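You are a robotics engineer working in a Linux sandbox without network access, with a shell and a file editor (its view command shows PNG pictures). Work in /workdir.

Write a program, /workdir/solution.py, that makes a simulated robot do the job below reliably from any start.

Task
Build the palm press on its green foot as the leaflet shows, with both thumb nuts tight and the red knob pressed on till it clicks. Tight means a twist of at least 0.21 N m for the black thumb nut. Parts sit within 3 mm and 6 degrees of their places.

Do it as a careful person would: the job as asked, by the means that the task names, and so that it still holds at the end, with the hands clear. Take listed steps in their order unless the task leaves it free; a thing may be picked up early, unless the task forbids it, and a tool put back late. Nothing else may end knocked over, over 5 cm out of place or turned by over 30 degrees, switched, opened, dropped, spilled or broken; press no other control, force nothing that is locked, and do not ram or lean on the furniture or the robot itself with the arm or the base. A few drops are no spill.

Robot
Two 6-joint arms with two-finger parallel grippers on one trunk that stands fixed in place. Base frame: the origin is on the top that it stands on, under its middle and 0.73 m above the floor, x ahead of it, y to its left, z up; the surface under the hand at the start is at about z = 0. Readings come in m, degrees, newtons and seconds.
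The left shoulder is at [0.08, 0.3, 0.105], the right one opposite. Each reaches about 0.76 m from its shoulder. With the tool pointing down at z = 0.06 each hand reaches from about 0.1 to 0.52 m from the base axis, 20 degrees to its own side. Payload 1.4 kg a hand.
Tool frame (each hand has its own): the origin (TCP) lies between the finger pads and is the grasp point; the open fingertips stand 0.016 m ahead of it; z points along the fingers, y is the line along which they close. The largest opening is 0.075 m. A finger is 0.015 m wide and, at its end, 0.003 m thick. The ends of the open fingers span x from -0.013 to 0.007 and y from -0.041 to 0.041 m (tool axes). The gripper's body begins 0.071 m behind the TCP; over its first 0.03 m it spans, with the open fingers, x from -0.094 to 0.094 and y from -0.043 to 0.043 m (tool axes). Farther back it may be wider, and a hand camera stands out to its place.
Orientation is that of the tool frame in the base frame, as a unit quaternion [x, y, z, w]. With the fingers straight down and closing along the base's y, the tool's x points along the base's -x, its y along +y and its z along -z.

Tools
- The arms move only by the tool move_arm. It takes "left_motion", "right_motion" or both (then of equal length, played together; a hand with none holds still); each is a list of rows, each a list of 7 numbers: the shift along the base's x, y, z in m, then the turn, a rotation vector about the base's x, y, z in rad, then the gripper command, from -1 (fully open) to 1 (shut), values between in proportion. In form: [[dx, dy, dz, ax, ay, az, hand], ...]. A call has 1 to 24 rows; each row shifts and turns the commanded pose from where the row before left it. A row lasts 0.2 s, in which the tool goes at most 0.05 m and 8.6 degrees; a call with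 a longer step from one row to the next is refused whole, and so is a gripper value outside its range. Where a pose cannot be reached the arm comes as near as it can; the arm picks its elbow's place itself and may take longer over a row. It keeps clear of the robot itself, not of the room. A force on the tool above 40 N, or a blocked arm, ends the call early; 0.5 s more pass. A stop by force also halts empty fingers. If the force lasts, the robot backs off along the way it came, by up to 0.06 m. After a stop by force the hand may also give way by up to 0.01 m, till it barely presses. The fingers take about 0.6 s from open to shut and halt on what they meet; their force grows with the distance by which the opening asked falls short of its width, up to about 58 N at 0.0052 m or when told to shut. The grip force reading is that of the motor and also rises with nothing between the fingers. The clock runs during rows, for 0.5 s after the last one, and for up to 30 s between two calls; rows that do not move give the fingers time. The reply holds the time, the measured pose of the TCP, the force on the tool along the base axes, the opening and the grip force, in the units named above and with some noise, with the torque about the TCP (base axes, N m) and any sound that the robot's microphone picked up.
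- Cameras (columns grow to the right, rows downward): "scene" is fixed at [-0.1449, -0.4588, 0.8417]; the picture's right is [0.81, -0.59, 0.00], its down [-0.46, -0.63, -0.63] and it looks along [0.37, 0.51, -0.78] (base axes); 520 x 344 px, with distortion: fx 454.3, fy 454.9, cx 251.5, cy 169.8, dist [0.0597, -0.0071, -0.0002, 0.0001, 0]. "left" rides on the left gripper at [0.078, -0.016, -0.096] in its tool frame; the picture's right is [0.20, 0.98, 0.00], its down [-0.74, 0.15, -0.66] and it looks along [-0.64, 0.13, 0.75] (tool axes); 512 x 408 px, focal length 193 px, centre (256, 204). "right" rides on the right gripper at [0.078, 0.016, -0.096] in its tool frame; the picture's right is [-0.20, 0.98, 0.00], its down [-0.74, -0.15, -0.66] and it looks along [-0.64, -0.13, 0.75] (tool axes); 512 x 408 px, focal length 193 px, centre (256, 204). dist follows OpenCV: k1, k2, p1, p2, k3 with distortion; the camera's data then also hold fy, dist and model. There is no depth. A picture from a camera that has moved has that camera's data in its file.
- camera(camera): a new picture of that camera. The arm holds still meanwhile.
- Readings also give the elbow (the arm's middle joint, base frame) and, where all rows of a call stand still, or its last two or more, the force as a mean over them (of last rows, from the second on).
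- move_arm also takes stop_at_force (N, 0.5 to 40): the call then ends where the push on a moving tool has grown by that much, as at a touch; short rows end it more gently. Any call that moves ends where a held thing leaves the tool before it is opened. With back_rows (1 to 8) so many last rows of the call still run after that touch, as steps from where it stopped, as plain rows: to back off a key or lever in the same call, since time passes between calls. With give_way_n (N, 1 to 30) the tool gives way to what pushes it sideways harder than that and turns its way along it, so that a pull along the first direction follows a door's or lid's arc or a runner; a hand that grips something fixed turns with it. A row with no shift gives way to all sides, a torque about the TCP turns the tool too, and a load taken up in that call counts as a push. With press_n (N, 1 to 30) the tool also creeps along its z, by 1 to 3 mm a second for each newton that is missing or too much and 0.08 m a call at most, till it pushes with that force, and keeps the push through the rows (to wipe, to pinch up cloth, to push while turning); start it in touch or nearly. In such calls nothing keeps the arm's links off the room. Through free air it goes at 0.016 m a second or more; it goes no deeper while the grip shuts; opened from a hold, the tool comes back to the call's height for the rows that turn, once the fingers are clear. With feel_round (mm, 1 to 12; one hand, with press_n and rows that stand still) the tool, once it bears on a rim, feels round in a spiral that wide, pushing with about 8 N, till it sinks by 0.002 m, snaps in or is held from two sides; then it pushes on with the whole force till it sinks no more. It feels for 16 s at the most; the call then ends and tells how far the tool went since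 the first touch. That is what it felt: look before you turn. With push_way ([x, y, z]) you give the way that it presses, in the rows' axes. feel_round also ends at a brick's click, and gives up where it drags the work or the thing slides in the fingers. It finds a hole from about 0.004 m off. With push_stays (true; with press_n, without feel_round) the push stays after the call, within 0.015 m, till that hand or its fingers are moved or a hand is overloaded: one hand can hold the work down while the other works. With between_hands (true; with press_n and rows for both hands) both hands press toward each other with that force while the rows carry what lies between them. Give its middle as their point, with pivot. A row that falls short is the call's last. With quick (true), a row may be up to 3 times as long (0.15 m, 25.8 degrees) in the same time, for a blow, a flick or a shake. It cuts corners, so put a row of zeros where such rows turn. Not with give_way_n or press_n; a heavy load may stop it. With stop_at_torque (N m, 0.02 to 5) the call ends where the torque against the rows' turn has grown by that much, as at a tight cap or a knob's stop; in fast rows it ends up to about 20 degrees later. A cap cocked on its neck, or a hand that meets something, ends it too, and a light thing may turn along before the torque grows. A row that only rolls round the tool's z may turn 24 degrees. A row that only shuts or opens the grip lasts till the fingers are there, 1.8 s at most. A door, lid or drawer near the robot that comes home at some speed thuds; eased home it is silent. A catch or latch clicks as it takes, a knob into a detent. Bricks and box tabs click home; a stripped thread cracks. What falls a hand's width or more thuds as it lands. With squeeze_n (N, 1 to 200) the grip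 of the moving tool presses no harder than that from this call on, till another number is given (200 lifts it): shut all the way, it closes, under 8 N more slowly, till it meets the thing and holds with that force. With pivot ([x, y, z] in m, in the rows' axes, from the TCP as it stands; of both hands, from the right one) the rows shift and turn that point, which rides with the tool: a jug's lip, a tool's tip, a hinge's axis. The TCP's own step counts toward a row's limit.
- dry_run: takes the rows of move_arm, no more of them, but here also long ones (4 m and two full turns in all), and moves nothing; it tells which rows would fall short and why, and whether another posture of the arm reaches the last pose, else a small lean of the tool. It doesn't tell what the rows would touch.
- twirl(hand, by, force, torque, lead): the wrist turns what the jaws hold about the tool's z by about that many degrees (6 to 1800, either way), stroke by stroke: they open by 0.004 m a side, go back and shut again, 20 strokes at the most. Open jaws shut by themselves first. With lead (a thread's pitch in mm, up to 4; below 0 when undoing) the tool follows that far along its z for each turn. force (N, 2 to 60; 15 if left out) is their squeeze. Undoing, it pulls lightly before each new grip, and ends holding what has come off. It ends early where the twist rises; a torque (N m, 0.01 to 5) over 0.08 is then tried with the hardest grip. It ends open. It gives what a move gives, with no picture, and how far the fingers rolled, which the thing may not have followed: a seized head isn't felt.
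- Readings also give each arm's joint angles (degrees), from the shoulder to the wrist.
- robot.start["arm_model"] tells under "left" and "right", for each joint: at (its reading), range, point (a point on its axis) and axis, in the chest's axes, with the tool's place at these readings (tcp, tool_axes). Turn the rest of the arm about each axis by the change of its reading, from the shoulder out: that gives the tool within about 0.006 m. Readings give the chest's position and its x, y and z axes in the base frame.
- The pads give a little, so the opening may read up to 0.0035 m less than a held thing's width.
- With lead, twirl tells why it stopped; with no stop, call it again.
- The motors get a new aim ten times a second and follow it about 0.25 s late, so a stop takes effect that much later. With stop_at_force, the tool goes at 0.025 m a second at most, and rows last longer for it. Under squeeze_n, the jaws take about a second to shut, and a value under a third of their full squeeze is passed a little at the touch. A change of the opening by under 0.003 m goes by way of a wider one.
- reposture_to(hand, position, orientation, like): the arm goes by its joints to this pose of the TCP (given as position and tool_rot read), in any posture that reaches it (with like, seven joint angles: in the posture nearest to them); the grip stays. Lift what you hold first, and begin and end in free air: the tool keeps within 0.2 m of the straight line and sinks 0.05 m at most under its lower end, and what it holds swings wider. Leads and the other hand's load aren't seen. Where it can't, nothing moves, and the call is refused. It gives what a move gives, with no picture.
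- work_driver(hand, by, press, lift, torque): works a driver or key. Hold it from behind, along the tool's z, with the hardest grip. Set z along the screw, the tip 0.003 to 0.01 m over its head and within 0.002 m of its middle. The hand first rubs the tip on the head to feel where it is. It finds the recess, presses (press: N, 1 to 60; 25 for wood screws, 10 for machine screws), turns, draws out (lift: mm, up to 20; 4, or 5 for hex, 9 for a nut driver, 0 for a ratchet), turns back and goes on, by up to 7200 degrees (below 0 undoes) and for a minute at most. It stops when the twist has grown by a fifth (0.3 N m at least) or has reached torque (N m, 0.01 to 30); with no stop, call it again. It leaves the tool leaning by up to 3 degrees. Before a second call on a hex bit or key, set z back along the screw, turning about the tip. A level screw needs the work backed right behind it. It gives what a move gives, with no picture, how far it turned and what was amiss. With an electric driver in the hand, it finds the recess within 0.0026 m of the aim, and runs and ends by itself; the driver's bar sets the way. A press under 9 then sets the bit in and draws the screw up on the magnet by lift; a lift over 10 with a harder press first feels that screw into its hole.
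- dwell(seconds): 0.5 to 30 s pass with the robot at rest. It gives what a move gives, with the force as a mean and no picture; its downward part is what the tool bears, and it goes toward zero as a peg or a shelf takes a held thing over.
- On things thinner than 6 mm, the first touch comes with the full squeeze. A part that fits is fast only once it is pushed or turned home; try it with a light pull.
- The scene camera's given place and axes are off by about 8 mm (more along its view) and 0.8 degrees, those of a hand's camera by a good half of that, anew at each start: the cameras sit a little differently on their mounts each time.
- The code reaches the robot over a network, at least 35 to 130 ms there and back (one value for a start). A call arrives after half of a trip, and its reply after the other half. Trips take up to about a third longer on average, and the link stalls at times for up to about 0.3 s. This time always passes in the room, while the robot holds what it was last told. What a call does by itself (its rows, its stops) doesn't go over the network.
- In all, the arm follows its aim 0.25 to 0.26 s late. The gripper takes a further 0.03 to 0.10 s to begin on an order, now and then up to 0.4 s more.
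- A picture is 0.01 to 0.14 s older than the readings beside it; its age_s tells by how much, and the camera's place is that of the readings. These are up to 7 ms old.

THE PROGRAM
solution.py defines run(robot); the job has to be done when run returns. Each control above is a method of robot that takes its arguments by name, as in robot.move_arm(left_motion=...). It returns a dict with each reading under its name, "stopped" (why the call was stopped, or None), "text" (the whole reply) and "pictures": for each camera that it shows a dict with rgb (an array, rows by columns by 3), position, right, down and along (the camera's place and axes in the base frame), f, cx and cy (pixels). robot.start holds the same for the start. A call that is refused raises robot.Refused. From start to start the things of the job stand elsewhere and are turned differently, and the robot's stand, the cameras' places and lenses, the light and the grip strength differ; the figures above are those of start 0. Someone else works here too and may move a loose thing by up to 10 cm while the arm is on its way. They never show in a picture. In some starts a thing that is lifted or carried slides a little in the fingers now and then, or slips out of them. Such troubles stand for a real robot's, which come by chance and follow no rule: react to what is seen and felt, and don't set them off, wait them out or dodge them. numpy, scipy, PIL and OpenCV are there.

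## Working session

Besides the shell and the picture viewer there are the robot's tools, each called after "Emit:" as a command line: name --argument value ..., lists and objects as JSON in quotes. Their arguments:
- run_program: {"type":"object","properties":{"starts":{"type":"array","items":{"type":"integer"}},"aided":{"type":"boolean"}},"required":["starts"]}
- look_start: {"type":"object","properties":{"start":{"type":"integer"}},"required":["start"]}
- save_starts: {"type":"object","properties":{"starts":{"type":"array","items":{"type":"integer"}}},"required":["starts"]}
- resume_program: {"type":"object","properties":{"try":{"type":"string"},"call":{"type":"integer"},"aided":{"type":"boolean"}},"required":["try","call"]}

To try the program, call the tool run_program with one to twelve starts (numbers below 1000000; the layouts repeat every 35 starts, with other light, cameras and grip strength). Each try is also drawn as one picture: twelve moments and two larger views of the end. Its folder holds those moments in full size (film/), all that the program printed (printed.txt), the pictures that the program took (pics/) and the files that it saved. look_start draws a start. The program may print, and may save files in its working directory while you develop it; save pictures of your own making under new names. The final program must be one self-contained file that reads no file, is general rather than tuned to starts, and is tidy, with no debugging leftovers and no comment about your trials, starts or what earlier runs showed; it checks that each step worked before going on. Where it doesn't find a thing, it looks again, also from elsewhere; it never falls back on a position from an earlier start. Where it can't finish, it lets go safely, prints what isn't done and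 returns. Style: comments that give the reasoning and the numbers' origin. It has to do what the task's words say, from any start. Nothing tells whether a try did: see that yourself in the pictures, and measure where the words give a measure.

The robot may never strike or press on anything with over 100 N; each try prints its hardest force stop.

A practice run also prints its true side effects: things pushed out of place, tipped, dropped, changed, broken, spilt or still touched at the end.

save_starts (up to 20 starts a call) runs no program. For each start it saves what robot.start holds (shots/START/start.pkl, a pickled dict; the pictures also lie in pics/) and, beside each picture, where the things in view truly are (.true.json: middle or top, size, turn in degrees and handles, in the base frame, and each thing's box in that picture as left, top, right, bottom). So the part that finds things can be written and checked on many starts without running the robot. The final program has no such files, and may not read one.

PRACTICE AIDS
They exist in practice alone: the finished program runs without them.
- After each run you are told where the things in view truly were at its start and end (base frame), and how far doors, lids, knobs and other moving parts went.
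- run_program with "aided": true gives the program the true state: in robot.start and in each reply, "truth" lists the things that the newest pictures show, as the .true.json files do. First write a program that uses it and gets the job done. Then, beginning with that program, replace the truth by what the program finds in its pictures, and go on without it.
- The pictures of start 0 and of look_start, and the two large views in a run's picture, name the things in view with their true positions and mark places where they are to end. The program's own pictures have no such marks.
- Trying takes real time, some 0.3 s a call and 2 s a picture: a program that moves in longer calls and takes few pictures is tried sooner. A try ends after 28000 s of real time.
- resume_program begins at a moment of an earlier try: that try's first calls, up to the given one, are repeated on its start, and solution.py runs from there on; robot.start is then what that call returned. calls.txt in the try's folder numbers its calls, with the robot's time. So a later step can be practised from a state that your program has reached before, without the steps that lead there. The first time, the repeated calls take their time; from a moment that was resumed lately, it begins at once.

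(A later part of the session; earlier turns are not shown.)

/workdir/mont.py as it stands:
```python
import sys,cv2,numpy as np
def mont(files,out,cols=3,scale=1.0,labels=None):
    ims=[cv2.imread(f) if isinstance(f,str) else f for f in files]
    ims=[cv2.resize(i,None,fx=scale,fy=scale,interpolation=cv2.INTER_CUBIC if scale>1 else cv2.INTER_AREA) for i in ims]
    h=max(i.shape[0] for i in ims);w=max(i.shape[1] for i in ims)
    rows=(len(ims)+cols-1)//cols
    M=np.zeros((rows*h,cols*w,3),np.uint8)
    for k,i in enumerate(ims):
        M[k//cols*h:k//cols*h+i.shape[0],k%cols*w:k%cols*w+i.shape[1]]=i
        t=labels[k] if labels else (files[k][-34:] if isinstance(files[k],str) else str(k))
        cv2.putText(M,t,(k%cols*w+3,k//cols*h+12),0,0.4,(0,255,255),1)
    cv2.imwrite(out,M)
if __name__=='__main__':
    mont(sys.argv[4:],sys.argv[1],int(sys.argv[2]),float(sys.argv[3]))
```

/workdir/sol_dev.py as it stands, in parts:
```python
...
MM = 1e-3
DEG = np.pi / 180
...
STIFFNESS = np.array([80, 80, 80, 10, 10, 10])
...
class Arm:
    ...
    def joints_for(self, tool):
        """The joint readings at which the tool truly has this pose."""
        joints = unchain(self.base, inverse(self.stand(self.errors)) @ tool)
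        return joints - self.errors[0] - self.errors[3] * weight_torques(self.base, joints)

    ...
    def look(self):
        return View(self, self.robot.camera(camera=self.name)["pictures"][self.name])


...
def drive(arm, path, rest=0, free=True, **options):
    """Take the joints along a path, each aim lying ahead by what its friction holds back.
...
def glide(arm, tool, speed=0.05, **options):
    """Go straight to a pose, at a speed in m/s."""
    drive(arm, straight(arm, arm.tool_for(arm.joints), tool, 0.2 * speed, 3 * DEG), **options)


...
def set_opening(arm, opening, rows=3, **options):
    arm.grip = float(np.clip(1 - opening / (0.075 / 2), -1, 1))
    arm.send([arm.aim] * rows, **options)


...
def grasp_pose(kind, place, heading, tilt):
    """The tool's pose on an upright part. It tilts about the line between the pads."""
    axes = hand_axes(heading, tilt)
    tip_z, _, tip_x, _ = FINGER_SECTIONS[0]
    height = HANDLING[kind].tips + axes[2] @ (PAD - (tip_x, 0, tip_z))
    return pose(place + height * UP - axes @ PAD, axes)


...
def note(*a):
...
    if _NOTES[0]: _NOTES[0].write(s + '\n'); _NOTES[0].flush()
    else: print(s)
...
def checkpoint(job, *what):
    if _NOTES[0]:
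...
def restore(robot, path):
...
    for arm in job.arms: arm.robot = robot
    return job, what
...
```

```bash
cd /workdir && cat src/f_search.py src/g_motion.py src/h_grasp.py
```

```text
# ---------------------------------------------------------------- finding things

# What each part looks like from above, in mm: height and radius of its clearest circle,
# and the colours between pairs of radii at that height.
LOOKS = {
    "bridge": (24, 7.5, [("hole", 0, 5), ("green", 13, 17)]),
    "die": (20, 12.6, [("brass", 0, 11)]),
    "knob": (25, 20.8, [("red", 0, 18)]),
    "nut": (15, 14.7, [("hole", 0, 3), ("black", 6, 13)]),
    "sleeve": (75, 11, [("hole", 0, 3), ("steel", 6.5, 10)]),
    "ram": (90, 14, [("steel", 0, 13)]),
    "spring": (29, 11.5, [("steel", 9, 11.5), ("ground", 17, 22)]),
}
# How freely a fit may move a thing that stands on the bench.
STANDING = [10 * MM, 10 * MM, 0.3 * MM, 0.1 * DEG, 0.1 * DEG, 10 * DEG]


def mosaics(views, plan, heights):
    """The views' tones laid onto level planes and averaged, steep and near views first.

    Only what truly lies in a plane comes out sharp in it.
    """
    sums = np.zeros((len(heights), *plan.places.shape[:2], 4), np.float32)
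    for view in views:
        rows, columns = np.indices(view.clear.shape)
        rays = np.dstack([columns - view.centre[0], rows - view.centre[1], view.focus + 0 * rows])
        steep = np.maximum(-rays @ view.frame[2, :3] / norm(rays), 0)
        weight = (view.clear * steep ** 4 / view.eye[2] ** 2).astype(np.float32)
        weighted = cv2.merge([tone * weight for tone in view.tones()] + [weight])
        lens = np.array([[view.focus, 0, view.centre[0]], [0, view.focus, view.centre[1]], UP])
        for total, height in zip(sums, heights):
            cells = [[0, plan.cell, plan.least[0]], [plan.cell, 0, plan.least[1]], height * UP, UP]
            total += cv2.warpPerspective(weighted, lens @ inverse(view.frame)[:3] @ cells,
                                         total.shape[1::-1],
                                         flags=cv2.INTER_LINEAR | cv2.WARP_INVERSE_MAP)
    return np.moveaxis(sums[..., :3] / (sums[..., 3:] + 1e-3), -1, 1)


def circle_scores(tones, plan, radius):
    """How well the edges round each cell run along a circle: 1 at best, 0 for clutter."""
    doubled, strength = 0, 0
    for tone, scale in zip(tones, (1, 2, 3)):  # hues vary less than brightness does
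        down, right = np.gradient(scale * cv2.GaussianBlur(tone, (0, 0), 0.7), plan.cell / MM)
        doubled, strength = doubled + (down + 1j * right) ** 2, strength + down ** 2 + right ** 2
    doubled /= strength + 0.012 ** 2  # grain makes slopes of about 1 % per mm
    x, y = plan.offsets(radius + 2 * MM)
    ring = abs(np.hypot(x, y) - radius) < 1.2 * MM
    kernel = ring * np.exp(2j * np.arctan2(y, x)) / ring.sum()
    return sum(cv2.filter2D(part(doubled).astype(np.float32), -1, part(kernel).astype(np.float32))
               for part in (np.real, np.imag))


def look_scores(kind, tones, plan):
    """How much each cell of the mosaic at the kind's height looks like that part's middle."""
    _, radius, zones = LOOKS[kind]
    scores = np.maximum(circle_scores(tones, plan, radius * MM), 0)
    for colour, inner, outer in zones:
        out = np.hypot(*plan.offsets(outer * MM)) / MM
        scores *= mean_under(COLOURS[colour](*tones), (out >= inner) & (out <= outer))
    return scores


def bridge_heading(tones, plan, place):
    """The direction in which green runs on both sides of the bushing."""
    headings = DEG * np.arange(0, 180, 2)
    top = [(x, y, 0) for x in range(-60, 61, 6) for y in range(-18, 19, 3)]
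    cells = np.array([(MM * np.array(top) @ turn(heading * UP).T)[:, :2] + place - plan.least
                      for heading in headings]) / plan.cell
    return headings[sample(COLOURS["green"](*tones), cells[..., ::-1]).sum(1).argmax()]


def sightings(kinds, views, plan, free):
    """Likely places of parts on the free cells of the plan, as (score, thing), best first."""
    found = []
    for kind, tones in zip(kinds, mosaics(views, plan, [LOOKS[kind][0] * MM for kind in kinds])):
        scores = look_scores(kind, tones, plan) * free
        for _ in range(4):
            score, place = scores.max(), plan.places.reshape(-1, 2)[scores.argmax()]
            scores[norm(plan.places - place) < 20 * MM] = 0
            heading = bridge_heading(tones, plan, place) if kind == "bridge" else 0
            found.append((score, Thing(kind, pose([*place, 0], turn(heading * UP)))))
    return sorted(found, key=lambda each: -each[0])


def leaflet_fronts(tones, plan):
    """For each column of the plan, the x at which the bench gives way to a leaflet."""
    paper = mean_under(COLOURS["paper"](*tones), np.ones((4, 4))) > 0.5
    paper[plan.places[..., 0] < 0.35] = False  # nearer, what is pale is robot or kit
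    paper[-1] = True
    # The median passes over steel parts, which are as pale as paper but narrow.
    return median_filter(plan.places[paper.argmax(0), 0, 0], int(0.15 / plan.cell), mode="nearest")


def best_views(thing, views, count=5):
    whole = [view for view in views if view.shows(thing.edges(view.eye)[0]).mean() > 0.6]
    return sorted(whole, key=lambda view: norm(view.eye - thing.place))[:count]


class Bench:
    """The foot, the parts, and all else that the hands have to keep clear of."""

    def __init__(self, views, foot):
        self.foot = foot
        self.parts = [Thing(kind) for kind in (*LOOKS, "sleeve", "nut")]
        self.plan = plan = Plan((-0.05, -0.66), (0.66, 0.66), 1.5 * MM)
        floor = mosaics(views, plan, [0])[0]
        self.fronts = leaflet_fronts(floor, plan)
        covered = (COLOURS["bench"](*floor) < 0.5) & (COLOURS["green"](*floor) < 0.2)
        walled = covered[abs(plan.places[:, 0, 0] - 0.28) < 0.12].mean(0) > 0.9
        self.wall = plan.places[0, walled & (plan.places[0, :, 1] < -0.45), 1].max(initial=-0.7)
        # Wooden holders stand up to 38 mm high, the arms' base plates under 10.
        self.patches = [(self.distances_to(COLOURS["wood"](*floor) > 0.5), 38 * MM),
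                        (self.distances_to(COLOURS["black"](*floor) > 0.5), 10 * MM)]
        self.robot = Thing("robot", pose())

    def distances_to(self, mask):
        """Each cell's distance from those patches of a mask that are wider than any part."""
        wide = cv2.morphologyEx(mask.astype(np.uint8), cv2.MORPH_OPEN,
                                np.ones((int(45 * MM / self.plan.cell),) * 2, np.uint8))
        return self.plan.cell * np.minimum(cv2.distanceTransform(1 - wide, cv2.DIST_L2, 5), 1000)

    def things(self, *but):
        return [thing for thing in (self.foot, *self.parts)
                if thing.frame is not None and thing not in but]

    def distance(self, points, *but):
        """How far points are from everything but the named things; beyond 5 cm only roughly."""
        cells = np.rint((points[:, :2] - self.plan.least) / self.plan.cell).astype(int)
        rows, columns = np.clip(cells, 0, np.array(self.plan.places.shape[:2]) - 1).T
        x, y, z = points.T
        # A leaflet leans back by 27 degrees.
        fronts = minimum_filter1d(self.fronts, int(0.03 / self.plan.cell))[columns]
        gaps = [0.89 * (fronts - x) + 0.45 * z, y - self.wall, self.robot.distance(points)]
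        gaps += [np.hypot(distances[rows, columns], np.maximum(z - height, 0))
                 for distances, height in self.patches]
        gaps = np.min(gaps, axis=0)
        for thing in self.things(*but):
            near = norm(points - thing.place) < thing.reach + 0.05
            if near.any():
                gaps[near] = np.minimum(gaps[near], thing.distance(points[near]))
        return gaps

    def find_missing(self, views, plan=None):
        """Give each part whose place is unknown the best place that the views bear out."""
        missing, plan = [part for part in self.parts if part.frame is None], plan or self.plan
        low = np.insert(plan.places.reshape(-1, 2), 2, 5 * MM, axis=1)
        free = self.distance(low).reshape(plan.places.shape[:2]) > 3 * MM
        checked = []
        for score, thing in sightings(sorted({part.kind for part in missing}), views, plan, free):
            if score > 0.25:
                thing, met = fit_thing(thing, best_views(thing, views), STANDING, (4, 3, 2, 2),
                                       self.things())
                checked.append((score * met, thing))
        for score, thing in sorted(checked, key=lambda each: -each[0]):
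            for part in missing:
                # True parts reach 0.15 and more, chance likenesses stay under 0.12.
                if (part.frame is None and part.kind == thing.kind and score > 0.135
                        and self.distance(np.array([thing.place + 5 * MM * UP]))[0] > 3 * MM):
                    part.frame = thing.frame
                    note('found', part.kind, part.place, score)  #DBG


# ---------------------------------------------------------------- moving about

def reachable_near(arm, tool):
    """Joints for the tool's place; where the wrist or the reach run out, it swings outward."""
    across = np.cross(tool[:3, 3] - arm.base, UP)
    for swing in DEG * np.arange(0, 60, 2):
        joints = arm.joints_for(pose(tool[:3, 3],
                                     turn(across / norm(across) * swing) @ tool[:3, :3]))
        if joints[3] <= HIGHEST[3] and joints[2] >= 28 * DEG:
            break
    return np.clip(joints, LOWEST, HIGHEST)


def straight(arm, start, end, spacing=0.02, swing=7 * DEG):
    """Joint angles along a straight line between two poses."""
    change = step_between(start, end)
    count = int(max(norm(change[:3]) / spacing, norm(change[3:]) / swing)) + 1
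    return [reachable_near(arm, blend(start, end, (i + 1) / count)) for i in range(count)]


def route(arm, start, end, height):
    """Joint angles that lead up to a height, round the arm's base, and down to the end.

    The hand turns about the vertical, so that what it carries stays upright, and it turns
    the way round that the roll joint allows.
    """
    tops = [raised(tool, max(0, height - tool[2, 3])) for tool in (start, end)]
    offsets = np.array([top[:3, 3] - arm.base for top in tops])
    polar = np.c_[norm(offsets[:, :2]), np.arctan2(offsets[:, 1], offsets[:, 0]), offsets[:, 2]]
    by_joints = (reachable_near(arm, tops[1]) - reachable_near(arm, tops[0]))[[0, 5]].sum()
    spin = np.arctan2(end[1, 1], end[0, 1]) - np.arctan2(start[1, 1], start[0, 1])
    spin += 2 * np.pi * np.round((by_joints - spin) / (2 * np.pi))
    rest = turn_of(start[:3, :3].T @ turn(-spin * UP) @ end[:3, :3])
    count = int(max(norm(offsets[1] - offsets[0]) / 0.035,
                    np.hypot(spin, norm(rest)) / (7 * DEG))) + 1
    path = straight(arm, start, tops[0], 0.035)
    for share in np.arange(1, count + 1) / count:
        out, bearing, up = polar[0] + share * (polar[1] - polar[0])
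        path.append(reachable_near(arm, pose(
            arm.base + (out * np.cos(bearing), out * np.sin(bearing), up),
            turn(share * spin * UP) @ start[:3, :3] @ turn(share * rest))))
    return path + straight(arm, tops[1], end)


def drive(arm, path, rest=0, free=True, **options):
    """Take the joints along a path, each aim lying ahead by what its friction holds back.

    In free air, what is still missing at the end trims that allowance for the next move.
    """
    passed, sides, aims = arm.joints, np.zeros(6), []
    for joints in path + path[-1:] * rest:
        moving = abs(joints - passed) > 0.04 * DEG
        sides = np.where(moving, np.sign(joints - passed), sides)
        passed = np.where(moving, joints, passed)
        aims.append(joints + arm.lead(joints, sides))
    arm.target = path[-1]
    arm.send(arm.rows_through(aims), **options)
    if free:
        missing = np.clip(arm.target - arm.joints, -0.5 * DEG, 0.5 * DEG)
        arm.trims += 0.7 * missing * [sides > 0, sides < 0]


def glide(arm, tool, speed=0.05, **options):
    """Go straight to a pose, at a speed in m/s."""
    drive(arm, straight(arm, arm.tool_for(arm.joints), tool, 0.2 * speed, 3 * DEG), **options)


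def point_slopes(arm, point):
    """How a point of the tool frame shifts with each joint's turn."""
    tool, points, ways = chain(arm.base, arm.joints + arm.errors[0])
    return np.cross(ways, carry(tool, point) - points).T


def home_in(arm, point, place, within):
    """Nudge a point of the tool frame to a place, by the shoulder and the two light wrist joints."""
    for count in range(10):
        miss = place - carry(arm.tool, point)
        if norm(miss * (1, 1, 0.5)) < within:
            break
        change = np.zeros(6)
        change[[1, 3, 4]] = np.linalg.solve(point_slopes(arm, point)[:, [1, 3, 4]], miss)
        drive(arm, [arm.joints + change])
        note('  nudge', miss / MM, change[[1, 3, 4]] / DEG, (arm.target - arm.joints) / DEG)  #DBG
    note('homed', count, miss / MM)  #DBG


def set_opening(arm, opening, rows=3, **options):
    arm.grip = float(np.clip(1 - opening / (0.075 / 2), -1, 1))
    arm.send([arm.aim] * rows, **options)


def clearance(bench, arm, tool, *but):
    """How near the hand and its load would come to anything, with the tool at this pose."""
    points = hand_surface(round(arm.opening, 2))
    if arm.held:
        points = np.vstack([points, Thing(arm.held.kind, arm.in_hand).edges(UP)[0]])
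    return bench.distance(carry(tool, points), arm.held, *but).min()


def travel(bench, arm, end, rest=2):
    """Go over everything to a pose: directly if that is clear, else higher or by the middle."""
    start = arm.goal
    hanging = (start - start @ arm.in_hand)[2, 3] if arm.held else 16 * MM
    low = hanging + 0.025 + max(thing.place[2] + thing.height for thing in bench.things(arm.held))
    enough = min(0.02, clearance(bench, arm, start) - MM, clearance(bench, arm, end) - MM)
    best = -1, None
    for height, detour in itertools.product((low, low + 0.05), (False, True)):
        stops = [start, end]
        if detour:
            stops[1:1] = [at_middle(arm, tool, height) for tool in (start, end)]
        path = [joints for pair in zip(stops, stops[1:]) for joints in route(arm, *pair, height)]
        room = min(clearance(bench, arm, arm.tool_for(joints)) for joints in path)
        if room > best[0]:
            best = room, path
        if room >= enough:
            break
    note('travel', arm.name, end[:3, 3], 'room', best[0], enough, len(best[1]), height, detour)  #DBG
    drive(arm, best[1], rest, free=rest > 0)


def at_middle(arm, tool, height):
    """The tool's pose swung round the arm's base to the open space between mast and leaflet."""
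    bearing = -30 * DEG * arm.side
    swing = bearing - np.arctan2(*(tool[:3, 3] - arm.base)[1::-1])
    place = arm.base * (1, 1, 0) + turn(bearing * UP) @ [0.21, 0, height]
    return pose(place, turn(swing * UP) @ tool[:3, :3])


# ---------------------------------------------------------------- choosing a grasp

Handling = collections.namedtuple("Handling", "width tips entry home")
Grasp = collections.namedtuple("Grasp", "merit arm tilt lift_heading put_heading")

# For each part in mm: its width where it is gripped, the height of the fingertips above its
# underside, and the heights of its underside as it meets its seat and when it is home.
HANDLING = {kind: Handling(*(MM * np.array(sizes))) for kind, sizes in {
    "die": (26, 11, 18, 10), "sleeve": (22, 40, 123, 18), "bridge": (36, 3, 123, 93),
    "nut": (30, 4.5, 123, 109), "spring": (23, 8, 117, 109), "ram": (28, 76, 139, 57),
    "knob": (42, 11, 158, 147)}.items()}
PAD = MM * np.array([-2, 0, 6])  # the middle of the pads' ends, in the tool frame
SPARE = 16 * MM                  # the open fingers stand this much wider than the part
TILTS = DEG * np.array([0, 10, 20, 30, 40])


def grasp_pose(kind, place, heading, tilt):
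    """The tool's pose on an upright part. It tilts about the line between the pads."""
    axes = hand_axes(heading, tilt)
    tip_z, _, tip_x, _ = FINGER_SECTIONS[0]
    height = HANDLING[kind].tips + axes[2] @ (PAD - (tip_x, 0, tip_z))
    return pose(place + height * UP - axes @ PAD, axes)


def headings_for(kind, frame):
    if kind == "bridge":
        return np.arctan2(frame[1, 0], frame[0, 0]) + np.array([0, np.pi])
    return DEG * np.arange(-180, 180, 12)


def best_heading(bench, arm, part, frame, tilt, rise):
    """The best way to hold a part at a pose and up to some height above it: (merit, heading).

    A merit of 1 means ample room for hand and joints; under 0 it can't be done.
    """
    hand = hand_surface(HANDLING[part.kind].width + SPARE)
    options = []
    for heading in headings_for(part.kind, frame):
        tool = grasp_pose(part.kind, frame[:3, 3], heading, tilt)
        low, high = arm.joints_for(tool), arm.joints_for(raised(tool, rise))
        reach = min(spare_angle(low), spare_angle(high)) / (6 * DEG) + 0.4
        options.append((min(reach, 1 - 0.03 * abs(low[5]) - 0.1 * abs(low[4])), heading, tool))
    best = -9, 0
    for bound, heading, tool in sorted(options, key=lambda option: -option[0]):
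        if bound <= max(best[0], 0):
            break
        room = min(bench.distance(carry(raised(tool, up), hand), part).min() for up in (0, 0.02))
        best = max(best, (bound * min(1, np.tanh(room / (9 * MM)) / 0.97), heading))
    return best


def choose_grasp(bench, arms, part, seat, rise):
    """The arm, tilt and two headings that best serve to lift a part and to set it on a seat."""
    options = []
    for arm, tilt in itertools.product(arms, TILTS):
        lift, lift_heading = best_heading(bench, arm, part, part.frame, tilt, 0.03)
        put, put_heading = best_heading(bench, arm, part, seat, tilt, rise)
        # At about 15 degrees the pads lie under the wrist, which then bears a push best.
        merit = min(lift, put) + 0.1 * max(min(lift + put, 2) - 2, -2) - 0.2 * abs(tilt - 15 * DEG)
        options.append(Grasp(merit, arm, tilt, lift_heading, put_heading))
    return max(options, key=lambda grasp: grasp.merit)
```

```bash
cd /workdir && cat src/i_job.py e2.py e3.py dev.py build.py
```

```text
# ---------------------------------------------------------------- the job

# Joint angles of the left arm; the right one mirrors them. The lookouts together show the
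# whole bench from above, with the hand high up and well inside the bench's edges.
RAISED = DEG * np.array([0, -15, 97, 80, 0, 0])
PARKED = DEG * np.array([10, -38, 100, 45, 0, 0])
LOOKOUTS = DEG * np.array([
    (-15, -15, 97, 80, 0, 0), (-40, -15, 97, 84, 0, -60), (-10, -15, 97, 84, 20, -75),
    (-10, -25, 105, 84, 20, -110), (-50, -25, 105, 84, -20, 40), (-30, 0, 82, 84, 0, 75),
    (-15, -25, 105, 84, -20, 110), (20, -15, 97, 84, -20, 110), (20, -15, 97, 84, -20, 40)])
# How freely a fit may move a part in the fingers, which centre it and square it along y,
# and a part whose place is known but for the calibration's last errors.
HELD = [2 * MM, 0.3 * MM, 1 * MM, 0.3 * DEG, 2 * DEG, 0.3 * DEG]
KNOWN = [0.8 * MM, 0.8 * MM, 0.5 * MM, 0.1 * DEG, 0.1 * DEG, 0.2 * DEG]


class Job:
    def __init__(self, robot):
        self.arms = [Arm(robot, name) for name in ("left", "right")]
        self.bench = None

    def survey(self):
        views = []
        for arm in self.arms:
            arm.send(arm.rows_through([arm.joints + DEG * np.array([0, -10, 0, 3, 0, 0]), RAISED]))
            arm.restate_aim(arm.mirrored(LOOKOUTS[0]))
        for arm in self.arms:
            for joints in arm.mirrored(LOOKOUTS):
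                drive(arm, [joints], 2, free=False)
                views.append(arm.look())
            drive(arm, [arm.mirrored(PARKED)], free=False)
            measure_bench_colour(arm, views[-len(LOOKOUTS):])
        foot = spot_foot(views)
        for arm in self.arms:
            for joints in viewpoints(arm, foot.place + 0.03 * UP, 7):
                drive(arm, route(arm, arm.goal, arm.tool_for(joints), 0.17), 2)
                views.append(arm.look())
            drive(arm, route(arm, arm.goal, arm.tool_for(arm.mirrored(PARKED)), 0.17), free=False)
        note('calibrated', calibrate(self.arms, views, foot), foot.frame[:2])
        self.bench = Bench(views, foot)
        self.bench.find_missing(views)

    def park(self, arm):
        if abs(arm.aim - arm.mirrored(PARKED)).max() > 5 * DEG:
            travel(self.bench, arm, arm.tool_for(arm.mirrored(PARKED)), rest=0)

    def make_way_for(self, arm):
        self.park(next(other for other in self.arms if other is not arm))

    def measure(self, view, thing, spreads, reaches=(4, 3, 2, 2)):
        moved, met = fit_thing(thing, [view], spreads, reaches, self.bench.things(thing))
        note('measure', thing.kind, step_between(thing.frame, moved.frame) / ([MM] * 3 + [DEG] * 3), met, debug_view(view, moved))  #DBG
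        return moved.frame, met

    def measure_held(self, arm, view):
        arm.held.frame = arm.tool @ arm.in_hand
        arm.held.frame, met = self.measure(view, arm.held, HELD)
        arm.in_hand = inverse(arm.tool) @ arm.held.frame

    def pick(self, part, grasp):
        arm, width = grasp.arm, HANDLING[part.kind].width
        self.make_way_for(arm)
        set_opening(arm, width + SPARE)
        def tool():
            return grasp_pose(part.kind, part.place, heading, grasp.tilt)
        heading = grasp.lift_heading
        travel(self.bench, arm, raised(tool(), part.height - HANDLING[part.kind].tips + 0.02))
        part.frame, met = self.measure(arm.look(), part, STANDING, (6, 4, 3, 2, 2))
        if part.kind == "bridge":
            heading = max(headings_for("bridge", part.frame), key=lambda each: np.cos(each - heading))
        part.frame = pose(part.place, turn(heading * UP))
        glide(arm, tool(), 0.06)
        home_in(arm, PAD, carry(tool(), PAD), 0.6 * MM)
        arm.in_hand = inverse(arm.tool) @ part.frame
        arm.in_hand[1, 3] = 0
        set_opening(arm, 0, 4)
        note('gripped', part.kind, arm.opening / MM, arm.reply[arm.name + '_finger_force'])  #DBG
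        arm.held = part
        glide(arm, raised(arm.goal, 0.03), 0.06)
        self.measure_held(arm, arm.look())

    def start_in(self, arm, seat, heading, tries=6):
        part, foot = arm.held, self.bench.foot
        sizes = HANDLING[part.kind]
        seat = pose(seat[:3, 3], turn(heading * UP))
        depth = sizes.entry - sizes.home
        travel(self.bench, arm, raised(seat, depth + 0.015) @ inverse(arm.in_hand), 0)
        glide(arm, raised(seat, depth + 0.007) @ inverse(arm.in_hand), 0.02)
        checkpoint(self, 'hover', part.kind, seat, heading)  #DBG
        view = arm.look()
        self.measure_held(arm, view)
        seat = self.measure(view, foot, KNOWN)[0] @ inverse(foot.frame) @ seat
        tip = arm.in_hand[:3, 3]
        def lag():
            return (arm.tool @ arm.in_hand - seat)[:3, 3]
        for attempt in range(tries):
            aside = 0.5 * MM * np.sqrt(attempt) * np.array([np.cos(2.4 * attempt), np.sin(2.4 * attempt), 0])
            sink = point_slopes(arm, tip)[:, 1]
            hover = pose(depth * UP + aside + 4 * MM * sink / sink[2]) @ seat
            glide(arm, hover @ inverse(arm.in_hand))
            home_in(arm, tip, hover[:3, 3], 0.4 * MM)
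            note('hover', lag() / MM, turn_of(arm.tool @ arm.in_hand @ inverse(seat)) / DEG)  #DBG
            drive(arm, [arm.joints - np.eye(6)[1] * down * MM / sink[2] for down in (2, 4, 6, 8, 10)], free=False)
            note('tap', part.kind, attempt, lag() / MM, depth / MM, arm.reply[arm.name + '_wrist_force'])  #DBG
            if lag()[2] < depth - 0.003:
                break
        return seat

    def place(self, arm, seat, heading):
        part = arm.held
        sizes = HANDLING[part.kind]
        seat = self.start_in(arm, seat, heading)
        glide(arm, raised(seat, -0.001) @ inverse(arm.in_hand), 0.04, free=False)
        note('home', part.kind, (arm.tool @ arm.in_hand - seat)[:3, 3] / MM, arm.reply[arm.name + '_wrist_force'])  #DBG
        drive(arm, [arm.joints])
        set_opening(arm, sizes.width + 0.010)
        arm.held, part.frame, part.fitted = None, seat, True
        glide(arm, raised(arm.goal, part.height - sizes.tips + 0.02), 0.06)
        self.measure(arm.look(), part, KNOWN)

    def fit(self, kind, along):
        sizes = HANDLING[kind]
        seat = self.bench.foot.frame @ pose([along, 0, sizes.home])
        grasp, part = max(((choose_grasp(self.bench, self.arms, part, seat, sizes.entry - sizes.home + 0.008), part)
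                           for part in self.bench.parts if part.kind == kind and not part.fitted),
                          key=lambda each: each[0].merit)
        note('grasp', kind, grasp.merit, grasp.arm.name, np.array(grasp[2:]) / DEG)  #DBG
        self.pick(part, grasp)
        self.place(grasp.arm, seat, grasp.put_heading)


def run(robot):
    job = Job(robot)
    job.survey()
    for kind, x in (('die', 0), ('sleeve', -50), ('sleeve', 50), ('bridge', 0)):
        checkpoint(job, 'before', kind)
        job.fit(kind, x * MM)
    checkpoint(job, 'before', 'nut')
def run(robot):
    job, _ = restore(robot, 'runs/010_start2/ck174.pkl')
    for arm in job.arms: arm.trims = np.zeros((2, 6)); arm.target = arm.joints
    arm = job.arms[0]; b = job.bench
    seat = b.foot.frame @ pose([0.05, 0, 0.109]); part = max((p for p in b.parts if p.kind == 'nut'), key=lambda p: p.place[1])
    tilt = 5 * DEG; bear = np.arctan2(*(seat[:3, 3] - arm.base)[1::-1])
    hs = [bear + h * DEG for h in range(130, -131, -8) if min(spare_angle(arm.joints_for(grasp_pose('nut', seat[:3, 3] + z * UP, bear + h * DEG, tilt))) for z in (0, .02)) > 0]
    note('stroke', (hs[0] - bear) / DEG, (hs[-1] - bear) / DEG)
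    job.pick(part, Grasp(1, arm, tilt, best_heading(b, arm, part, part.frame, tilt, 0.03)[1], hs[0]))
    seat = job.start_in(arm, seat, hs[0], 1)
    def tr():
        v = arm.look(); part.frame = pose((arm.tool @ arm.in_hand)[:3, 3]); debug_view(v, part)
        return [(t['centre'], t['yaw'], t['tilt'], t['foot_top_z']) for t in robot.truth if t['name'] == 'black thumb nut' and t['centre'][2] > 0.05]
    note(tr()); checkpoint(job, 'onstud', 'nut', seat, hs, tilt, part)
    z = (arm.tool @ arm.in_hand)[2, 3]
    for stroke in range(5):
        for chunk in np.array_split(hs, 3):
            path = [arm.joints_for(grasp_pose('nut', np.r_[seat[:2, 3], z - 0.002], h, tilt)) for h in chunk]
            drive(arm, path, free=False)
            way = (path[-1] - path[-2]) / (8 * DEG)
            note('turn', (arm.target - arm.joints) / DEG, 'tq', STIFFNESS * (arm.target - arm.joints) @ way, arm.reply['left_torque'], (arm.tool @ arm.in_hand - seat)[:3, 3] / MM, arm.opening)
        note(tr())
        z = (arm.tool @ arm.in_hand)[2, 3]
        drive(arm, [arm.joints]); set_opening(arm, 0.042)
        drive(arm, [arm.joints_for(grasp_pose('nut', np.r_[seat[:2, 3], z], h, tilt)) for h in hs[::-1]], 1)
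        note(tr())
        set_opening(arm, 0, 4, squeeze_n=15); note(arm.opening, arm.reply['left_finger_force'])
    checkpoint(job, 'onstud', 'nut', seat, hs, tilt, part)


# ======== development wrapper
import pickle as _pk, time as _time, os as _os, traceback as _tb
np.set_printoptions(precision=3, suppress=True, linewidth=200)
_LOG = []; _T0 = _time.time(); _NOTES = [None]; _TRUTH = {}; _CLOCK = [0]
def note(*a):
    s = '[%d %.0fs] ' % (_call(), _CLOCK[0]) + ' '.join('%.3f' % x if isinstance(x, (float, np.floating)) else str(x).replace('\n', '') for x in a)
    if _NOTES[0]: _NOTES[0].write(s + '\n'); _NOTES[0].flush()
    else: print(s)
_KIND = {'brass nest die':'die','spacer sleeve':'sleeve','green press bridge':'bridge','return spring':'spring','steel ram':'ram','black thumb nut':'nut','red palm knob':'knob'}
_BASE = [0]
def _call(): return _BASE[0] + len(_LOG) - 1
def _named():
    import sys, types
    if 'sol_dev' not in sys.modules:
        m = sys.modules['sol_dev'] = types.ModuleType('sol_dev')
        for k, v in list(globals().items()):
            if isinstance(v, type) and v.__module__ == Job.__module__ or k in ('Handling', 'Grasp'): setattr(m, k, v)
        for v in list(vars(m).values()):
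            if isinstance(v, type): v.__module__ = 'sol_dev'
def checkpoint(job, *what):
    if _NOTES[0]:
        _named(); _pk.dump((job, what), open('ck%03d.pkl' % _call(), 'wb')); note('CK', *what[:2])
def restore(robot, path):
    _named(); job, what = _pk.load(open('/workdir/' + path, 'rb')); _BASE[0] = int(path[-7:-4])
    for arm in job.arms: arm.robot = robot
    return job, what
def debug_view(view, thing):
    """save a zoomed overlay; return the truth of that kind"""
    if not _NOTES[0]: return ''
    p = visible_edges(view, thing)[0]
    if len(p):
        u = view.project(p); c = (u.min(0) + u.max(0)) / 2; S = 300 / (np.ptp(u, axis=0).max() + 30)
        im = cv2.warpAffine(view.rgb[..., ::-1], np.array([[S, 0, 150 - S * c[0]], [0, S, 150 - S * c[1]]]), (300, 300), flags=cv2.INTER_CUBIC)
        for x, y in np.rint((u - c) * S + 150).astype(int): im[y - 1:y + 1, x - 1:x + 1] = (0, 255, 255)
        _os.makedirs('dbg', exist_ok=True); cv2.imwrite('dbg/%03d_%s.png' % (_call(), thing.kind), im)
    return [(t['centre'], t.get('tilt')) for t in _LOG[-1][2].get('truth') or [] if _KIND.get(t['name']) == thing.kind and norm(t['centre'][:2] - thing.place[:2]) < 0.04]
class _Rec:
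    def __init__(s, r): s._r = r; s.start = r.start; s.Refused = r.Refused; _LOG.append(('start', {}, r.start)); s.truth = r.start.get('truth')
    def __reduce__(s): return (str, ('robot',))
    def __getattr__(s, n):
        def f(**k):
            try: r = getattr(s._r, n)(**k)
            except s.Refused as e:
                _LOG.append((n, k, str(e))); note('REFUSED', n, e); raise
            _LOG.append((n, k, r)); _CLOCK[0] = r.get('clock', _CLOCK[0]); s.truth = r.get('truth')
            extra = {a: b for a, b in r.items() if b and not a.startswith(('left', 'right', 'chest')) and a not in ('text', 'clock', 'pictures', 'truth', 'taken')}
            if extra: note('REPLY', n, extra)
            return r
        return f
_run = run
def run(robot):
    _NOTES[0] = open('notes.txt', 'w')
    try: _run(_Rec(robot))
    except BaseException:
        note(_tb.format_exc().replace('\n', ' | ')); print(_tb.format_exc()[-500:])
    finally:
        note('END real', _time.time() - _T0, 'cpu', _time.process_time()); _pk.dump(_LOG, open('log.pkl', 'wb'))
import sys,glob
mode=sys.argv[1]
s=''.join(open(f).read() for f in sorted(glob.glob('/workdir/src/*.py')))
if mode=='final':
    open('/workdir/solution.py','w').write('\n'.join(l for l in s.split('\n') if '#DBG' not in l).rstrip()+'\n')
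else:
    s+=''.join(open(f).read() for f in sys.argv[2:])+open('/workdir/dev.py').read()
    open('/workdir/sol_dev.py','w').write(s)
    if mode=='dev': open('/workdir/solution.py','w').write(s)
```

View /workdir/runs/012_start2/film.png

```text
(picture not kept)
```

```bash
cd /workdir && ls runs/012_start2 runs/012_start2/dbg && tail -20 runs/012_start2/calls.txt | cut -c1-220; cat off.py; cat t2.py t3.py
```

```text
runs/012_start2:
calls.txt
ck186.pkl
ck194.pkl
ck246.pkl
dbg
film
film.png
log.pkl
notes.txt
pics
printed.txt
solution.py

runs/012_start2/dbg:
178_nut.png
184_nut.png
187_foot.png
187_nut.png
194_nut.png
198_nut.png
203_nut.png
208_nut.png
214_nut.png
219_nut.png
225_nut.png
230_nut.png
235_nut.png
240_nut.png
245_nut.png
227 465.0 s move_arm
228 469.6 s move_arm
229 474.0 s move_arm
230 474.1 s camera
231 474.8 s move_arm
232 476.1 s move_arm
233 481.5 s move_arm
234 486.8 s move_arm
235 486.9 s camera
236 489.2 s move_arm
237 492.0 s move_arm
238 496.4 s move_arm
239 500.8 s move_arm
240 500.8 s camera
241 501.6 s move_arm
242 502.9 s move_arm
243 508.3 s move_arm
244 513.7 s move_arm
245 513.8 s camera
246 515.9 s move_arm
import pickle,json,sys,time,glob
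import sol_dev
from sol_dev import *
from mont import mont
KIND={'brass nest die':'die','spacer sleeve':'sleeve','green press bridge':'bridge','return spring':'spring','steel ram':'ram','black thumb nut':'nut','red palm knob':'knob'}
class Fake:
    def __init__(s,start): s.start=start
    def __reduce__(s): return (str,('robot',))
def load(d,upto=None):
    """replay a log: arms, views (with .truth, .call), truth list"""
    L=pickle.load(open(d+'/log.pkl','rb'))[:upto]
    R=Fake(L[0][2]); arms={n:Arm(R,n) for n in ('left','right')}; views=[]; truth={}
    for i,(n,k,r) in enumerate(L):
        if isinstance(r,str): continue
        for t in r.get('truth') or []: truth[t['name'],tuple(t['centre'])]=t
        if n=='move_arm':
            for a in arms.values():
                if a.name+'_motion' in k:
                    T=chain(a.base,a.aim)[0]
                    for row in k[a.name+'_motion']: T=pose(T[:3,3]+row[:3],turn(row[3:6])@T[:3,:3])
                    a.aim=unchain(a.base,T); a.take_reading(r)
        elif n=='reposture_to':
            a=arms[k['hand']]; a.aim=unchain(a.base,pose(k['position'],Rotation.from_quat(k['orientation']).as_matrix())); a.take_reading(r)
        elif n=='camera' and k['camera'] in arms:
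            v=View(arms[k['camera']],r['pictures'][k['camera']]); v.truth=r.get('truth'); v.call=i; views.append(v)
    return list(arms.values()),views,list(truth.values())
def draw(v,things,col=(0,255,255),S=1,im=None,frame=None,others=()):
    if im is None: im=cv2.resize(v.rgb[...,::-1],None,fx=S,fy=S,interpolation=cv2.INTER_CUBIC)
    for t in things:
        p,_=visible_edges(v,t,others)
        for u in v.project(p,frame): 
            x,y=np.rint((u+.5)*S-.5).astype(int)
            if 0<=x<im.shape[1] and 0<=y<im.shape[0]: im[y,x]=col
    return im
def to_room(foot,truth,true_foot=None):
    h=np.array([t for t in truth if t['name']=='ram holder'][0]['centre'])+(-.1,.215,0); h[2]=0
    if abs(h[1]-foot.place[1])>0.04: h[1]+=round((foot.place[1]-h[1])/0.12)*0.12
    return foot.frame@inverse(pose(h,turn(90*DEG*UP)))
from off import *
for d in sys.argv[1:]:
    arms,views,truth=load(d); N=[]
    sol_dev.note=lambda *a:N.append(a)
    for a in arms: measure_bench_colour(a,[v for v in views[:18] if v.arm is a])
    t0=time.time()
    foot=spot_foot(views[:18]); r=calibrate(arms,views,foot)
    h=[t for t in truth if t['name']=='ram holder'][0]['centre']
    print(d[-7:],r,['%d/%d'%((n[2][1:]<25).sum(),len(n[2])-1) for n in N if n[0]=='errors'][2:],'prior %.0f %.0f'%(N[-2][-1],N[-1][-1]),((foot.place-h)[:2]-(-.1,.215))/MM,'%.1f'%(turn_of(foot.frame)[2]/DEG),'%.0fs'%(time.time()-t0))
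    pickle.dump((arms,views,foot,truth),open('tmp/S%s.pkl'%d.split('start')[1],'wb'))
from off import *
print(len(hand_surface(0.04)))
sol_dev.note=lambda *a:None
for s in sys.argv[1:]:
  arms,views,foot,truth=pickle.load(open('tmp/S%s.pkl'%s,'rb')); G=to_room(foot,truth)
  t0=time.time(); b=Bench(views,Thing("foot",foot.frame)); b.find_missing(views)
  print(s,'%.1fs'%(time.time()-t0),'wall %.3f'%b.wall,[round(float(min(norm(carry(G,u['centre'])[:2]-t.place[:2]) for u in truth if KIND.get(u['name'])==t.kind)/MM),1) if t.frame is not None else None for t in b.parts])
  pickle.dump((arms,b),open('tmp/B%s.pkl'%s,'wb'))
```

```bash
cd /workdir
cat > e4.py <<'EOF'
def run(robot):
    job, (_, _, seat, hs, tilt, part) = restore(robot, 'runs/012_start2/ck246.pkl')
    arm = job.arms[0]; b = job.bench
    def tr():
        v = arm.look()
        return [(t['centre'][2], t['yaw'], t['foot_top_z']) for t in robot.truth if t['name'] == 'black thumb nut' and t['centre'][2] > 0.05]
    z = seat[2, 3] + 0.003
    for stroke, sq in enumerate([15, 15, 15, 15, 8, 15, 25, 40, 200]):
        drive(arm, [arm.joints]); set_opening(arm, 0.042)
        if stroke: drive(arm, [arm.joints_for(grasp_pose('nut', np.r_[seat[:2, 3], z], h, tilt)) for h in hs[::-1]], 1)
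        else: glide(arm, grasp_pose('nut', np.r_[seat[:2, 3], z], hs[0], tilt))
        set_opening(arm, 0, 6, squeeze_n=sq); note('squeeze', sq, arm.opening / MM, arm.reply['left_finger_force'], tr())
        checkpoint(job, 'onstud', 'nut', seat, hs, tilt, part)
        for chunk in np.array_split(hs, 2 if stroke < 3 else 10):
            path = [arm.joints_for(grasp_pose('nut', np.r_[seat[:2, 3], z], h, tilt)) for h in chunk]
            drive(arm, path, 2, free=False)
            way = (path[-1] - path[-2]) / (8 * DEG)
            note('turn', chunk[-1] / DEG, ((arm.target - arm.joints) / DEG).round(2), 'tq', STIFFNESS * (arm.target - arm.joints) @ way, arm.reply['left_torque'], arm.reply['left_finger_force'], tr())
        z = max(z - 0.0008, seat[2, 3])
EOF
python3 build.py dev e4.py
```

```text
(no output)
```

Emit:
resume_program --try "012_start2" --call 246 --aided true

```text
start 2: the program ran to its end; ended at 721 s after 127 calls; force stops 0; side effects: pp nut1 is still touched; picture: runs/013_start2/film.png
truly, at the start (base frame, m): brass nest die middle [0.446, 0.204, 0.01], turned 62.0 degrees; spacer sleeve middle [0.216, 0.094, 0.038], turned 55.0 degrees; spacer sleeve middle [0.394, 0.349, 0.038], turned -110.0 degrees; green press bridge middle [0.254, -0.248, 0.012], turned 114.0 degrees; return spring middle [0.378, 0.112, 0.008], turned 163.0 degrees; steel ram middle [0.451, 0.093, 0.051], turned -101.0 degrees; black thumb nut middle [0.354, -0.022, 0.008], turned -138.0 degrees; black thumb nut middle [0.231, 0.364, 0.008], turned -104.0 degrees; red palm knob middle [0.244, -0.033, 0.016], turned -18.0 degrees; big plunger middle [0.387, 0.433, 0.016], turned -60.0 degrees; big plunger middle [0.349, 0.433,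 0.016], turned -130.0 degrees; big plunger middle [0.311, 0.433, 0.016], turned 160.0 degrees; return spring coils middle [0.378, 0.112, 0.023], slid to 0.0 (shut 0.0, open 0.014); spring and plunger holder middle [0.33, 0.455, 0.006], turned -90.0 degrees; short steel spring coils middle [0.387, 0.477, 0.016], slid to 0.0 (shut 0.0, open 0.007); big plunger middle [0.273, 0.433, 0.016], turned 90.0 degrees
truly, at the end (base frame, m): brass nest die middle [0.28, 0.109, 0.02], turned -10.0 degrees; spacer sleeve middle [0.28, 0.16, 0.055], turned 119.0 degrees; spacer sleeve middle [0.28, 0.059, 0.056], turned -170.0 degrees; green press bridge middle [0.28, 0.11, 0.105], turned -90.0 degrees; steel ram middle [0.451, 0.093, 0.051], turned -101.0 degrees; black thumb nut middle [0.28, 0.16, 0.116], turned -80.0 degrees; red palm knob middle [0.244, -0.033, 0.016], turned -18.0 degrees; return spring coils middle [0.378, 0.112, 0.023], slid to 0.0 (shut 0.0, open 0.014); ram holder middle [0.38, -0.105, 0.019], turned -90.0 degrees; palm press leaflet middle [0.587, 0.06, 0.133], turned -90.0 degrees; big plunger middle [0.311, 0.433, 0.016], turned 160.0 degrees; big plunger middle [0.273, 0.433, 0.016], turned 90.0 degrees; big plunger middle [0.349, 0.433, 0.016], turned -130.0 degrees; big plunger middle [0.387, 0.433, 0.016], turned -60.0 degrees; spring and plunger holder middle [0.33, 0.455, 0.006], turned -90.0 degrees
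truly, parts that move: return spring coils slides from 0 (shut) to 14 (open) mm: 0 at the start, 0 to 0 on the way, 0 at the end; short steel spring coils slides from 0 (shut) to 7 (open) mm: 0 at the start, 0 to 0 on the way, 0 at the end
e "solution.py", line 1377, in run
    drive(arm, path, 2, free=False)
    ~~~~~^^^^^^^^^^^^^^^^^^^^^^^^^^
  File "solution.py", line 1096, in drive
    arm.send(arm.rows_through(aims), **options)
    ~~~~~~~~^^^^^^^^^^^^^^^^^^^^^^^^^^^^^^^^^^^
  File "solution.py", line 442, in send
    raise Failed(f"the {self.name} arm stopped: {self.reply['stopped']}")
sol_dev.Failed: the left arm stopped: stopped in row 8 (left hand): the held thing left the tool; the commanded pose is now the measured one
```

```bash
cd /workdir && cut -c1-260 runs/013_start2/notes.txt
```

```text
[251 521s] squeeze 15 29.200 12.300 [(0.12, -127.0, [0.112, 0.127])]
[251 521s] CK onstud nut
[253 526s] turn -30.385 [-0.1  -0.12 -0.02  0.11  0.14 -0.19] tq 0.040 [0.12, -0.13, 0.03] 12.600 [(0.12, 122.0, [0.112, 0.127])]
[256 533s] turn -150.385 [-0.05 -0.61  0.39 -0.29 -0.46 -0.45] tq 0.169 [-0.21, -0.13, 0.02] 13.000 [(0.119, 2.0, [0.112, 0.127])]
[262 549s] squeeze 15 29.100 10.200 [(0.119, 2.0, [0.112, 0.127])]
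[262 549s] CK onstud nut
[264 553s] turn -30.385 [-0.2  -0.32  0.06  0.31  0.34  0.21] tq -0.015 [0.14, -0.09, 0.05] 9.600 [(0.119, -109.0, [0.111, 0.126])]
[267 560s] turn -150.385 [-0.1  -0.69  0.39 -0.49 -0.19  0.05] tq 0.083 [-0.12, -0.02, 0.02] 8.900 [(0.118, 133.0, [0.111, 0.126])]
[273 576s] squeeze 15 28.900 16.400 [(0.118, 133.0, [0.111, 0.126])]
[273 576s] CK onstud nut
[275 581s] turn -30.385 [ 0.01 -0.3  -0.01  0.34 -0.05 -0.09] tq 0.011 [0.14, -0.16, 0.06] 15.700 [(0.118, 20.0, [0.11, 0.125])]
[278 588s] turn -150.385 [-0.17 -0.64  0.29 -0.32 -0.07  0.06] tq 0.066 [0.01, 0.07, 0.04] 15.500 [(0.118, -101.0, [0.11, 0.125])]
[284 604s] squeeze 15 29.200 13.800 [(0.118, -101.0, [0.11, 0.125])]
[284 604s] CK onstud nut
[286 605s] turn 65.615 [-0.16 -0.04  0.03  0.13 -0.39 -0.06] tq -0.002 [0.05, 0.18, 0.06] 13.400 [(0.117, -118.0, [0.11, 0.125])]
[288 607s] turn 41.615 [ 0.06 -0.28  0.28 -0.07 -0.22 -0.11] tq -0.039 [0.12, 0.16, 0.04] 13.800 [(0.117, -141.0, [0.11, 0.125])]
[290 608s] turn 17.615 [ 0.09 -0.18  0.15  0.18 -0.2   0.13] tq -0.057 [-0.06, -0.02, 0.06] 13.700 [(0.117, -166.0, [0.11, 0.125])]
[292 610s] turn -6.385 [ 0.07 -0.18  0.11  0.25 -0.21 -0.15] tq 0.003 [0.16, 0.01, 0.06] 13.900 [(0.117, 171.0, [0.11, 0.125])]
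[294 612s] turn -30.385 [-0.02 -0.01 -0.05  0.44  0.03  0.01] tq 0.001 [0.13, -0.16, 0.03] 13.700 [(0.117, 147.0, [0.11, 0.125])]
[296 614s] turn -54.385 [ 0.09 -0.19  0.15  0.14  0.07 -0.01] tq -0.000 [-0.06, 0.01, 0.02] 13.200 [(0.117, 123.0, [0.11, 0.125])]
[298 617s] turn -78.385 [ 0.27 -0.44  0.39 -0.1  -0.07  0.07] tq 0.018 [-0.05, -0.05, 0.04] 13.500 [(0.117, 98.0, [0.109, 0.124])]
[300 619s] turn -102.385 [ 0.21 -0.19  0.14  0.07  0.01 -0.07] tq 0.028 [-0.01, -0.23, 0.05] 13.900 [(0.117, 75.0, [0.109, 0.124])]
[302 621s] turn -126.385 [ 0.25 -0.35  0.27 -0.16  0.03  0.01] tq 0.057 [0.04, 0.18, 0.04] 13.800 [(0.117, 50.0, [0.109, 0.124])]
[304 623s] turn -150.385 [-0.08 -0.22  0.15 -0.24 -0.07  0.06] tq 0.018 [-0.13, -0.1, 0.07] 13.600 [(0.117, 26.0, [0.109, 0.124])]
[310 639s] squeeze 8 29.600 7.200 [(0.117, 27.0, [0.109, 0.124])]
[310 639s] CK onstud nut
[312 641s] turn 65.615 [-0.09  0.24 -0.25  0.39 -0.21 -0.26] tq 0.088 [0.02, 0.12, 0.03] 7.100 [(0.117, 10.0, [0.109, 0.124])]
[314 642s] turn 41.615 [-0.05  0.18 -0.26  0.46  0.18 -0.02] tq 0.041 [-0.08, -0.08, 0.02] 7.600 [(0.117, -13.0, [0.109, 0.124])]
[316 644s] turn 17.615 [-0.33 -0.08 -0.01  0.14  0.49  0.13] tq -0.005 [0.15, 0.08, 0.07] 6.500 [(0.117, -37.0, [0.109, 0.124])]
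[318 646s] turn -6.385 [-0.18 -0.22  0.22  0.23  0.02 -0.46] tq 0.070 [0.03, 0.04, 0.14] 4.500 [(0.116, -49.0, [0.109, 0.124])]
[320 648s] turn -30.385 [-0.16 -0.12  0.21  0.63  0.07 -0.7 ] tq 0.126 [0.05, 0.02, 0.17] 7.800 [(0.116, -58.0, [0.109, 0.124])]
[322 650s] turn -54.385 [-0.   -0.41  0.49  0.21  0.17 -0.71] tq 0.138 [0.0, -0.03, 0.14] 7.800 [(0.116, -58.0, [0.109, 0.124])]
[324 652s] turn -78.385 [ 0.09 -0.55  0.62 -0.03  0.25 -0.64] tq 0.169 [-0.01, -0.08, 0.17] 5.000 [(0.116, -59.0, [0.109, 0.124])]
[326 654s] turn -102.385 [-0.15 -0.5   0.51 -0.53 -0.27 -0.26] tq 0.143 [0.01, -0.02, 0.09] 5.300 [(0.116, -59.0, [0.109, 0.124])]
[328 657s] turn -126.385 [-0.27 -0.36  0.32 -0.18 -0.71 -0.09] tq 0.088 [-0.05, 0.01, 0.13] 7.900 [(0.116, -60.0, [0.109, 0.124])]
[330 659s] turn -150.385 [-0.05 -0.38  0.33 -0.09 -0.56 -0.44] tq 0.142 [-0.04, -0.05, 0.2] 7.900 [(0.116, -60.0, [0.109, 0.124])]
[336 674s] squeeze 15 29.100 13.800 [(0.116, -60.0, [0.109, 0.124])]
[336 674s] CK onstud nut
[338 676s] turn 65.615 [-0.28  0.08 -0.35  0.15 -0.7  -1.45] tq 0.293 [0.02, 0.03, 0.28] 11.700 [(0.116, -66.0, [0.109, 0.124])]
[340 678s] turn 41.615 [-0.4   0.37 -0.49  0.94 -0.76 -0.51] tq 0.179 [0.06, -0.01, 0.14] 12.500 [(0.116, -68.0, [0.109, 0.124])]
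[342 680s] turn 17.615 [-0.43  0.02 -0.11  0.93 -0.61 -0.97] tq 0.202 [0.06, 0.02, 0.21] 15.600 [(0.116, -68.0, [0.109, 0.124])]
[344 682s] turn -6.385 [-0.31 -0.35  0.2   0.74 -0.4  -1.46] tq 0.242 [0.1, -0.01, 0.29] 14.500 [(0.116, -69.0, [0.109, 0.124])]
[346 684s] turn -30.385 [-0.22 -0.08  0.11  0.9   0.03 -1.39] tq 0.244 [0.1, -0.05, 0.25] 12.400 [(0.116, -69.0, [0.109, 0.124])]
[348 686s] turn -54.385 [ 0.1  -0.33  0.38  0.22 -0.03 -0.8 ] tq 0.138 [0.06, -0.1, 0.18] 12.200 [(0.116, -70.0, [0.109, 0.124])]
[350 688s] turn -78.385 [ 0.04 -0.65  0.63 -0.32  0.01 -0.83] tq 0.214 [0.02, -0.05, 0.2] 14.200 [(0.116, -70.0, [0.109, 0.124])]
[352 691s] turn -102.385 [ 0.01 -0.36  0.38 -0.1   0.01 -0.87] tq 0.212 [0.03, -0.03, 0.21] 15.700 [(0.116, -71.0, [0.109, 0.124])]
[354 693s] turn -126.385 [ 0.22 -0.41  0.51 -0.24  0.38 -1.3 ] tq 0.313 [-0.09, -0.05, 0.25] 14.800 [(0.116, -71.0, [0.109, 0.124])]
[356 695s] turn -150.385 [ 0.23 -0.41  0.5  -0.49  0.33 -1.64] tq 0.390 [-0.05, -0.02, 0.24] 12.000 [(0.116, -71.0, [0.109, 0.124])]
[362 710s] squeeze 25 29.100 22.400 [(0.116, -72.0, [0.109, 0.124])]
[362 710s] CK onstud nut
[364 712s] turn 65.615 [-0.48  0.15 -0.18  0.15 -0.4  -0.55] tq 0.121 [-0.05, -0.23, 0.26] 23.000 [(0.116, -72.0, [0.109, 0.124])]
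[366 714s] turn 41.615 [-0.56  0.28 -0.27  0.44 -0.73 -2.11] tq 0.435 [0.01, 0.03, 0.44] 25.800 [(0.116, -79.0, [0.109, 0.124])]
[368 716s] turn 17.615 [-0.31 -0.06  0.09  0.32 -0.69 -2.27] tq 0.388 [0.12, 0.02, 0.49] 24.100 [(0.116, -80.0, [0.109, 0.124])]
[370 717s] turn -6.385 [-0.13 -0.01  0.14  1.54 -1.01 -1.35] tq 0.226 [0.01, -0.07, 0.28] 21.100 [(0.116, -80.0, [0.109, 0.124])]
[372 719s] turn -30.385 [-0.03 -0.19  0.37  2.57 -0.47 -1.19] tq 0.188 [0.03, 0.0, 0.27] 22.300 [(0.116, -80.0, [0.109, 0.124])]
[373 721s] REPLY move_arm {'stopped': 'stopped in row 8 (left hand): the held thing left the tool; the commanded pose is now the measured one', 'stopped in row 8 (left hand)': 'the held thing left the tool; the commanded pose is now the measured one'}
[373 721s] STOPPED stopped in row 8 (left hand): the held thing left the tool; the commanded pose is now the measured one
[373 721s] Traceback (most recent call last): |   File "solution.py", line 1435, in run |     try: _run(_Rec(robot)) |          ~~~~^^^^^^^^^^^^^ |   File "solution.py", line 1377, in run |     drive(arm, path, 2, free=False) |     ~~~~~^^^^^^^^^^^^^^^^^^^^^^^
[373 721s] END real 667.581 cpu 2.501
```

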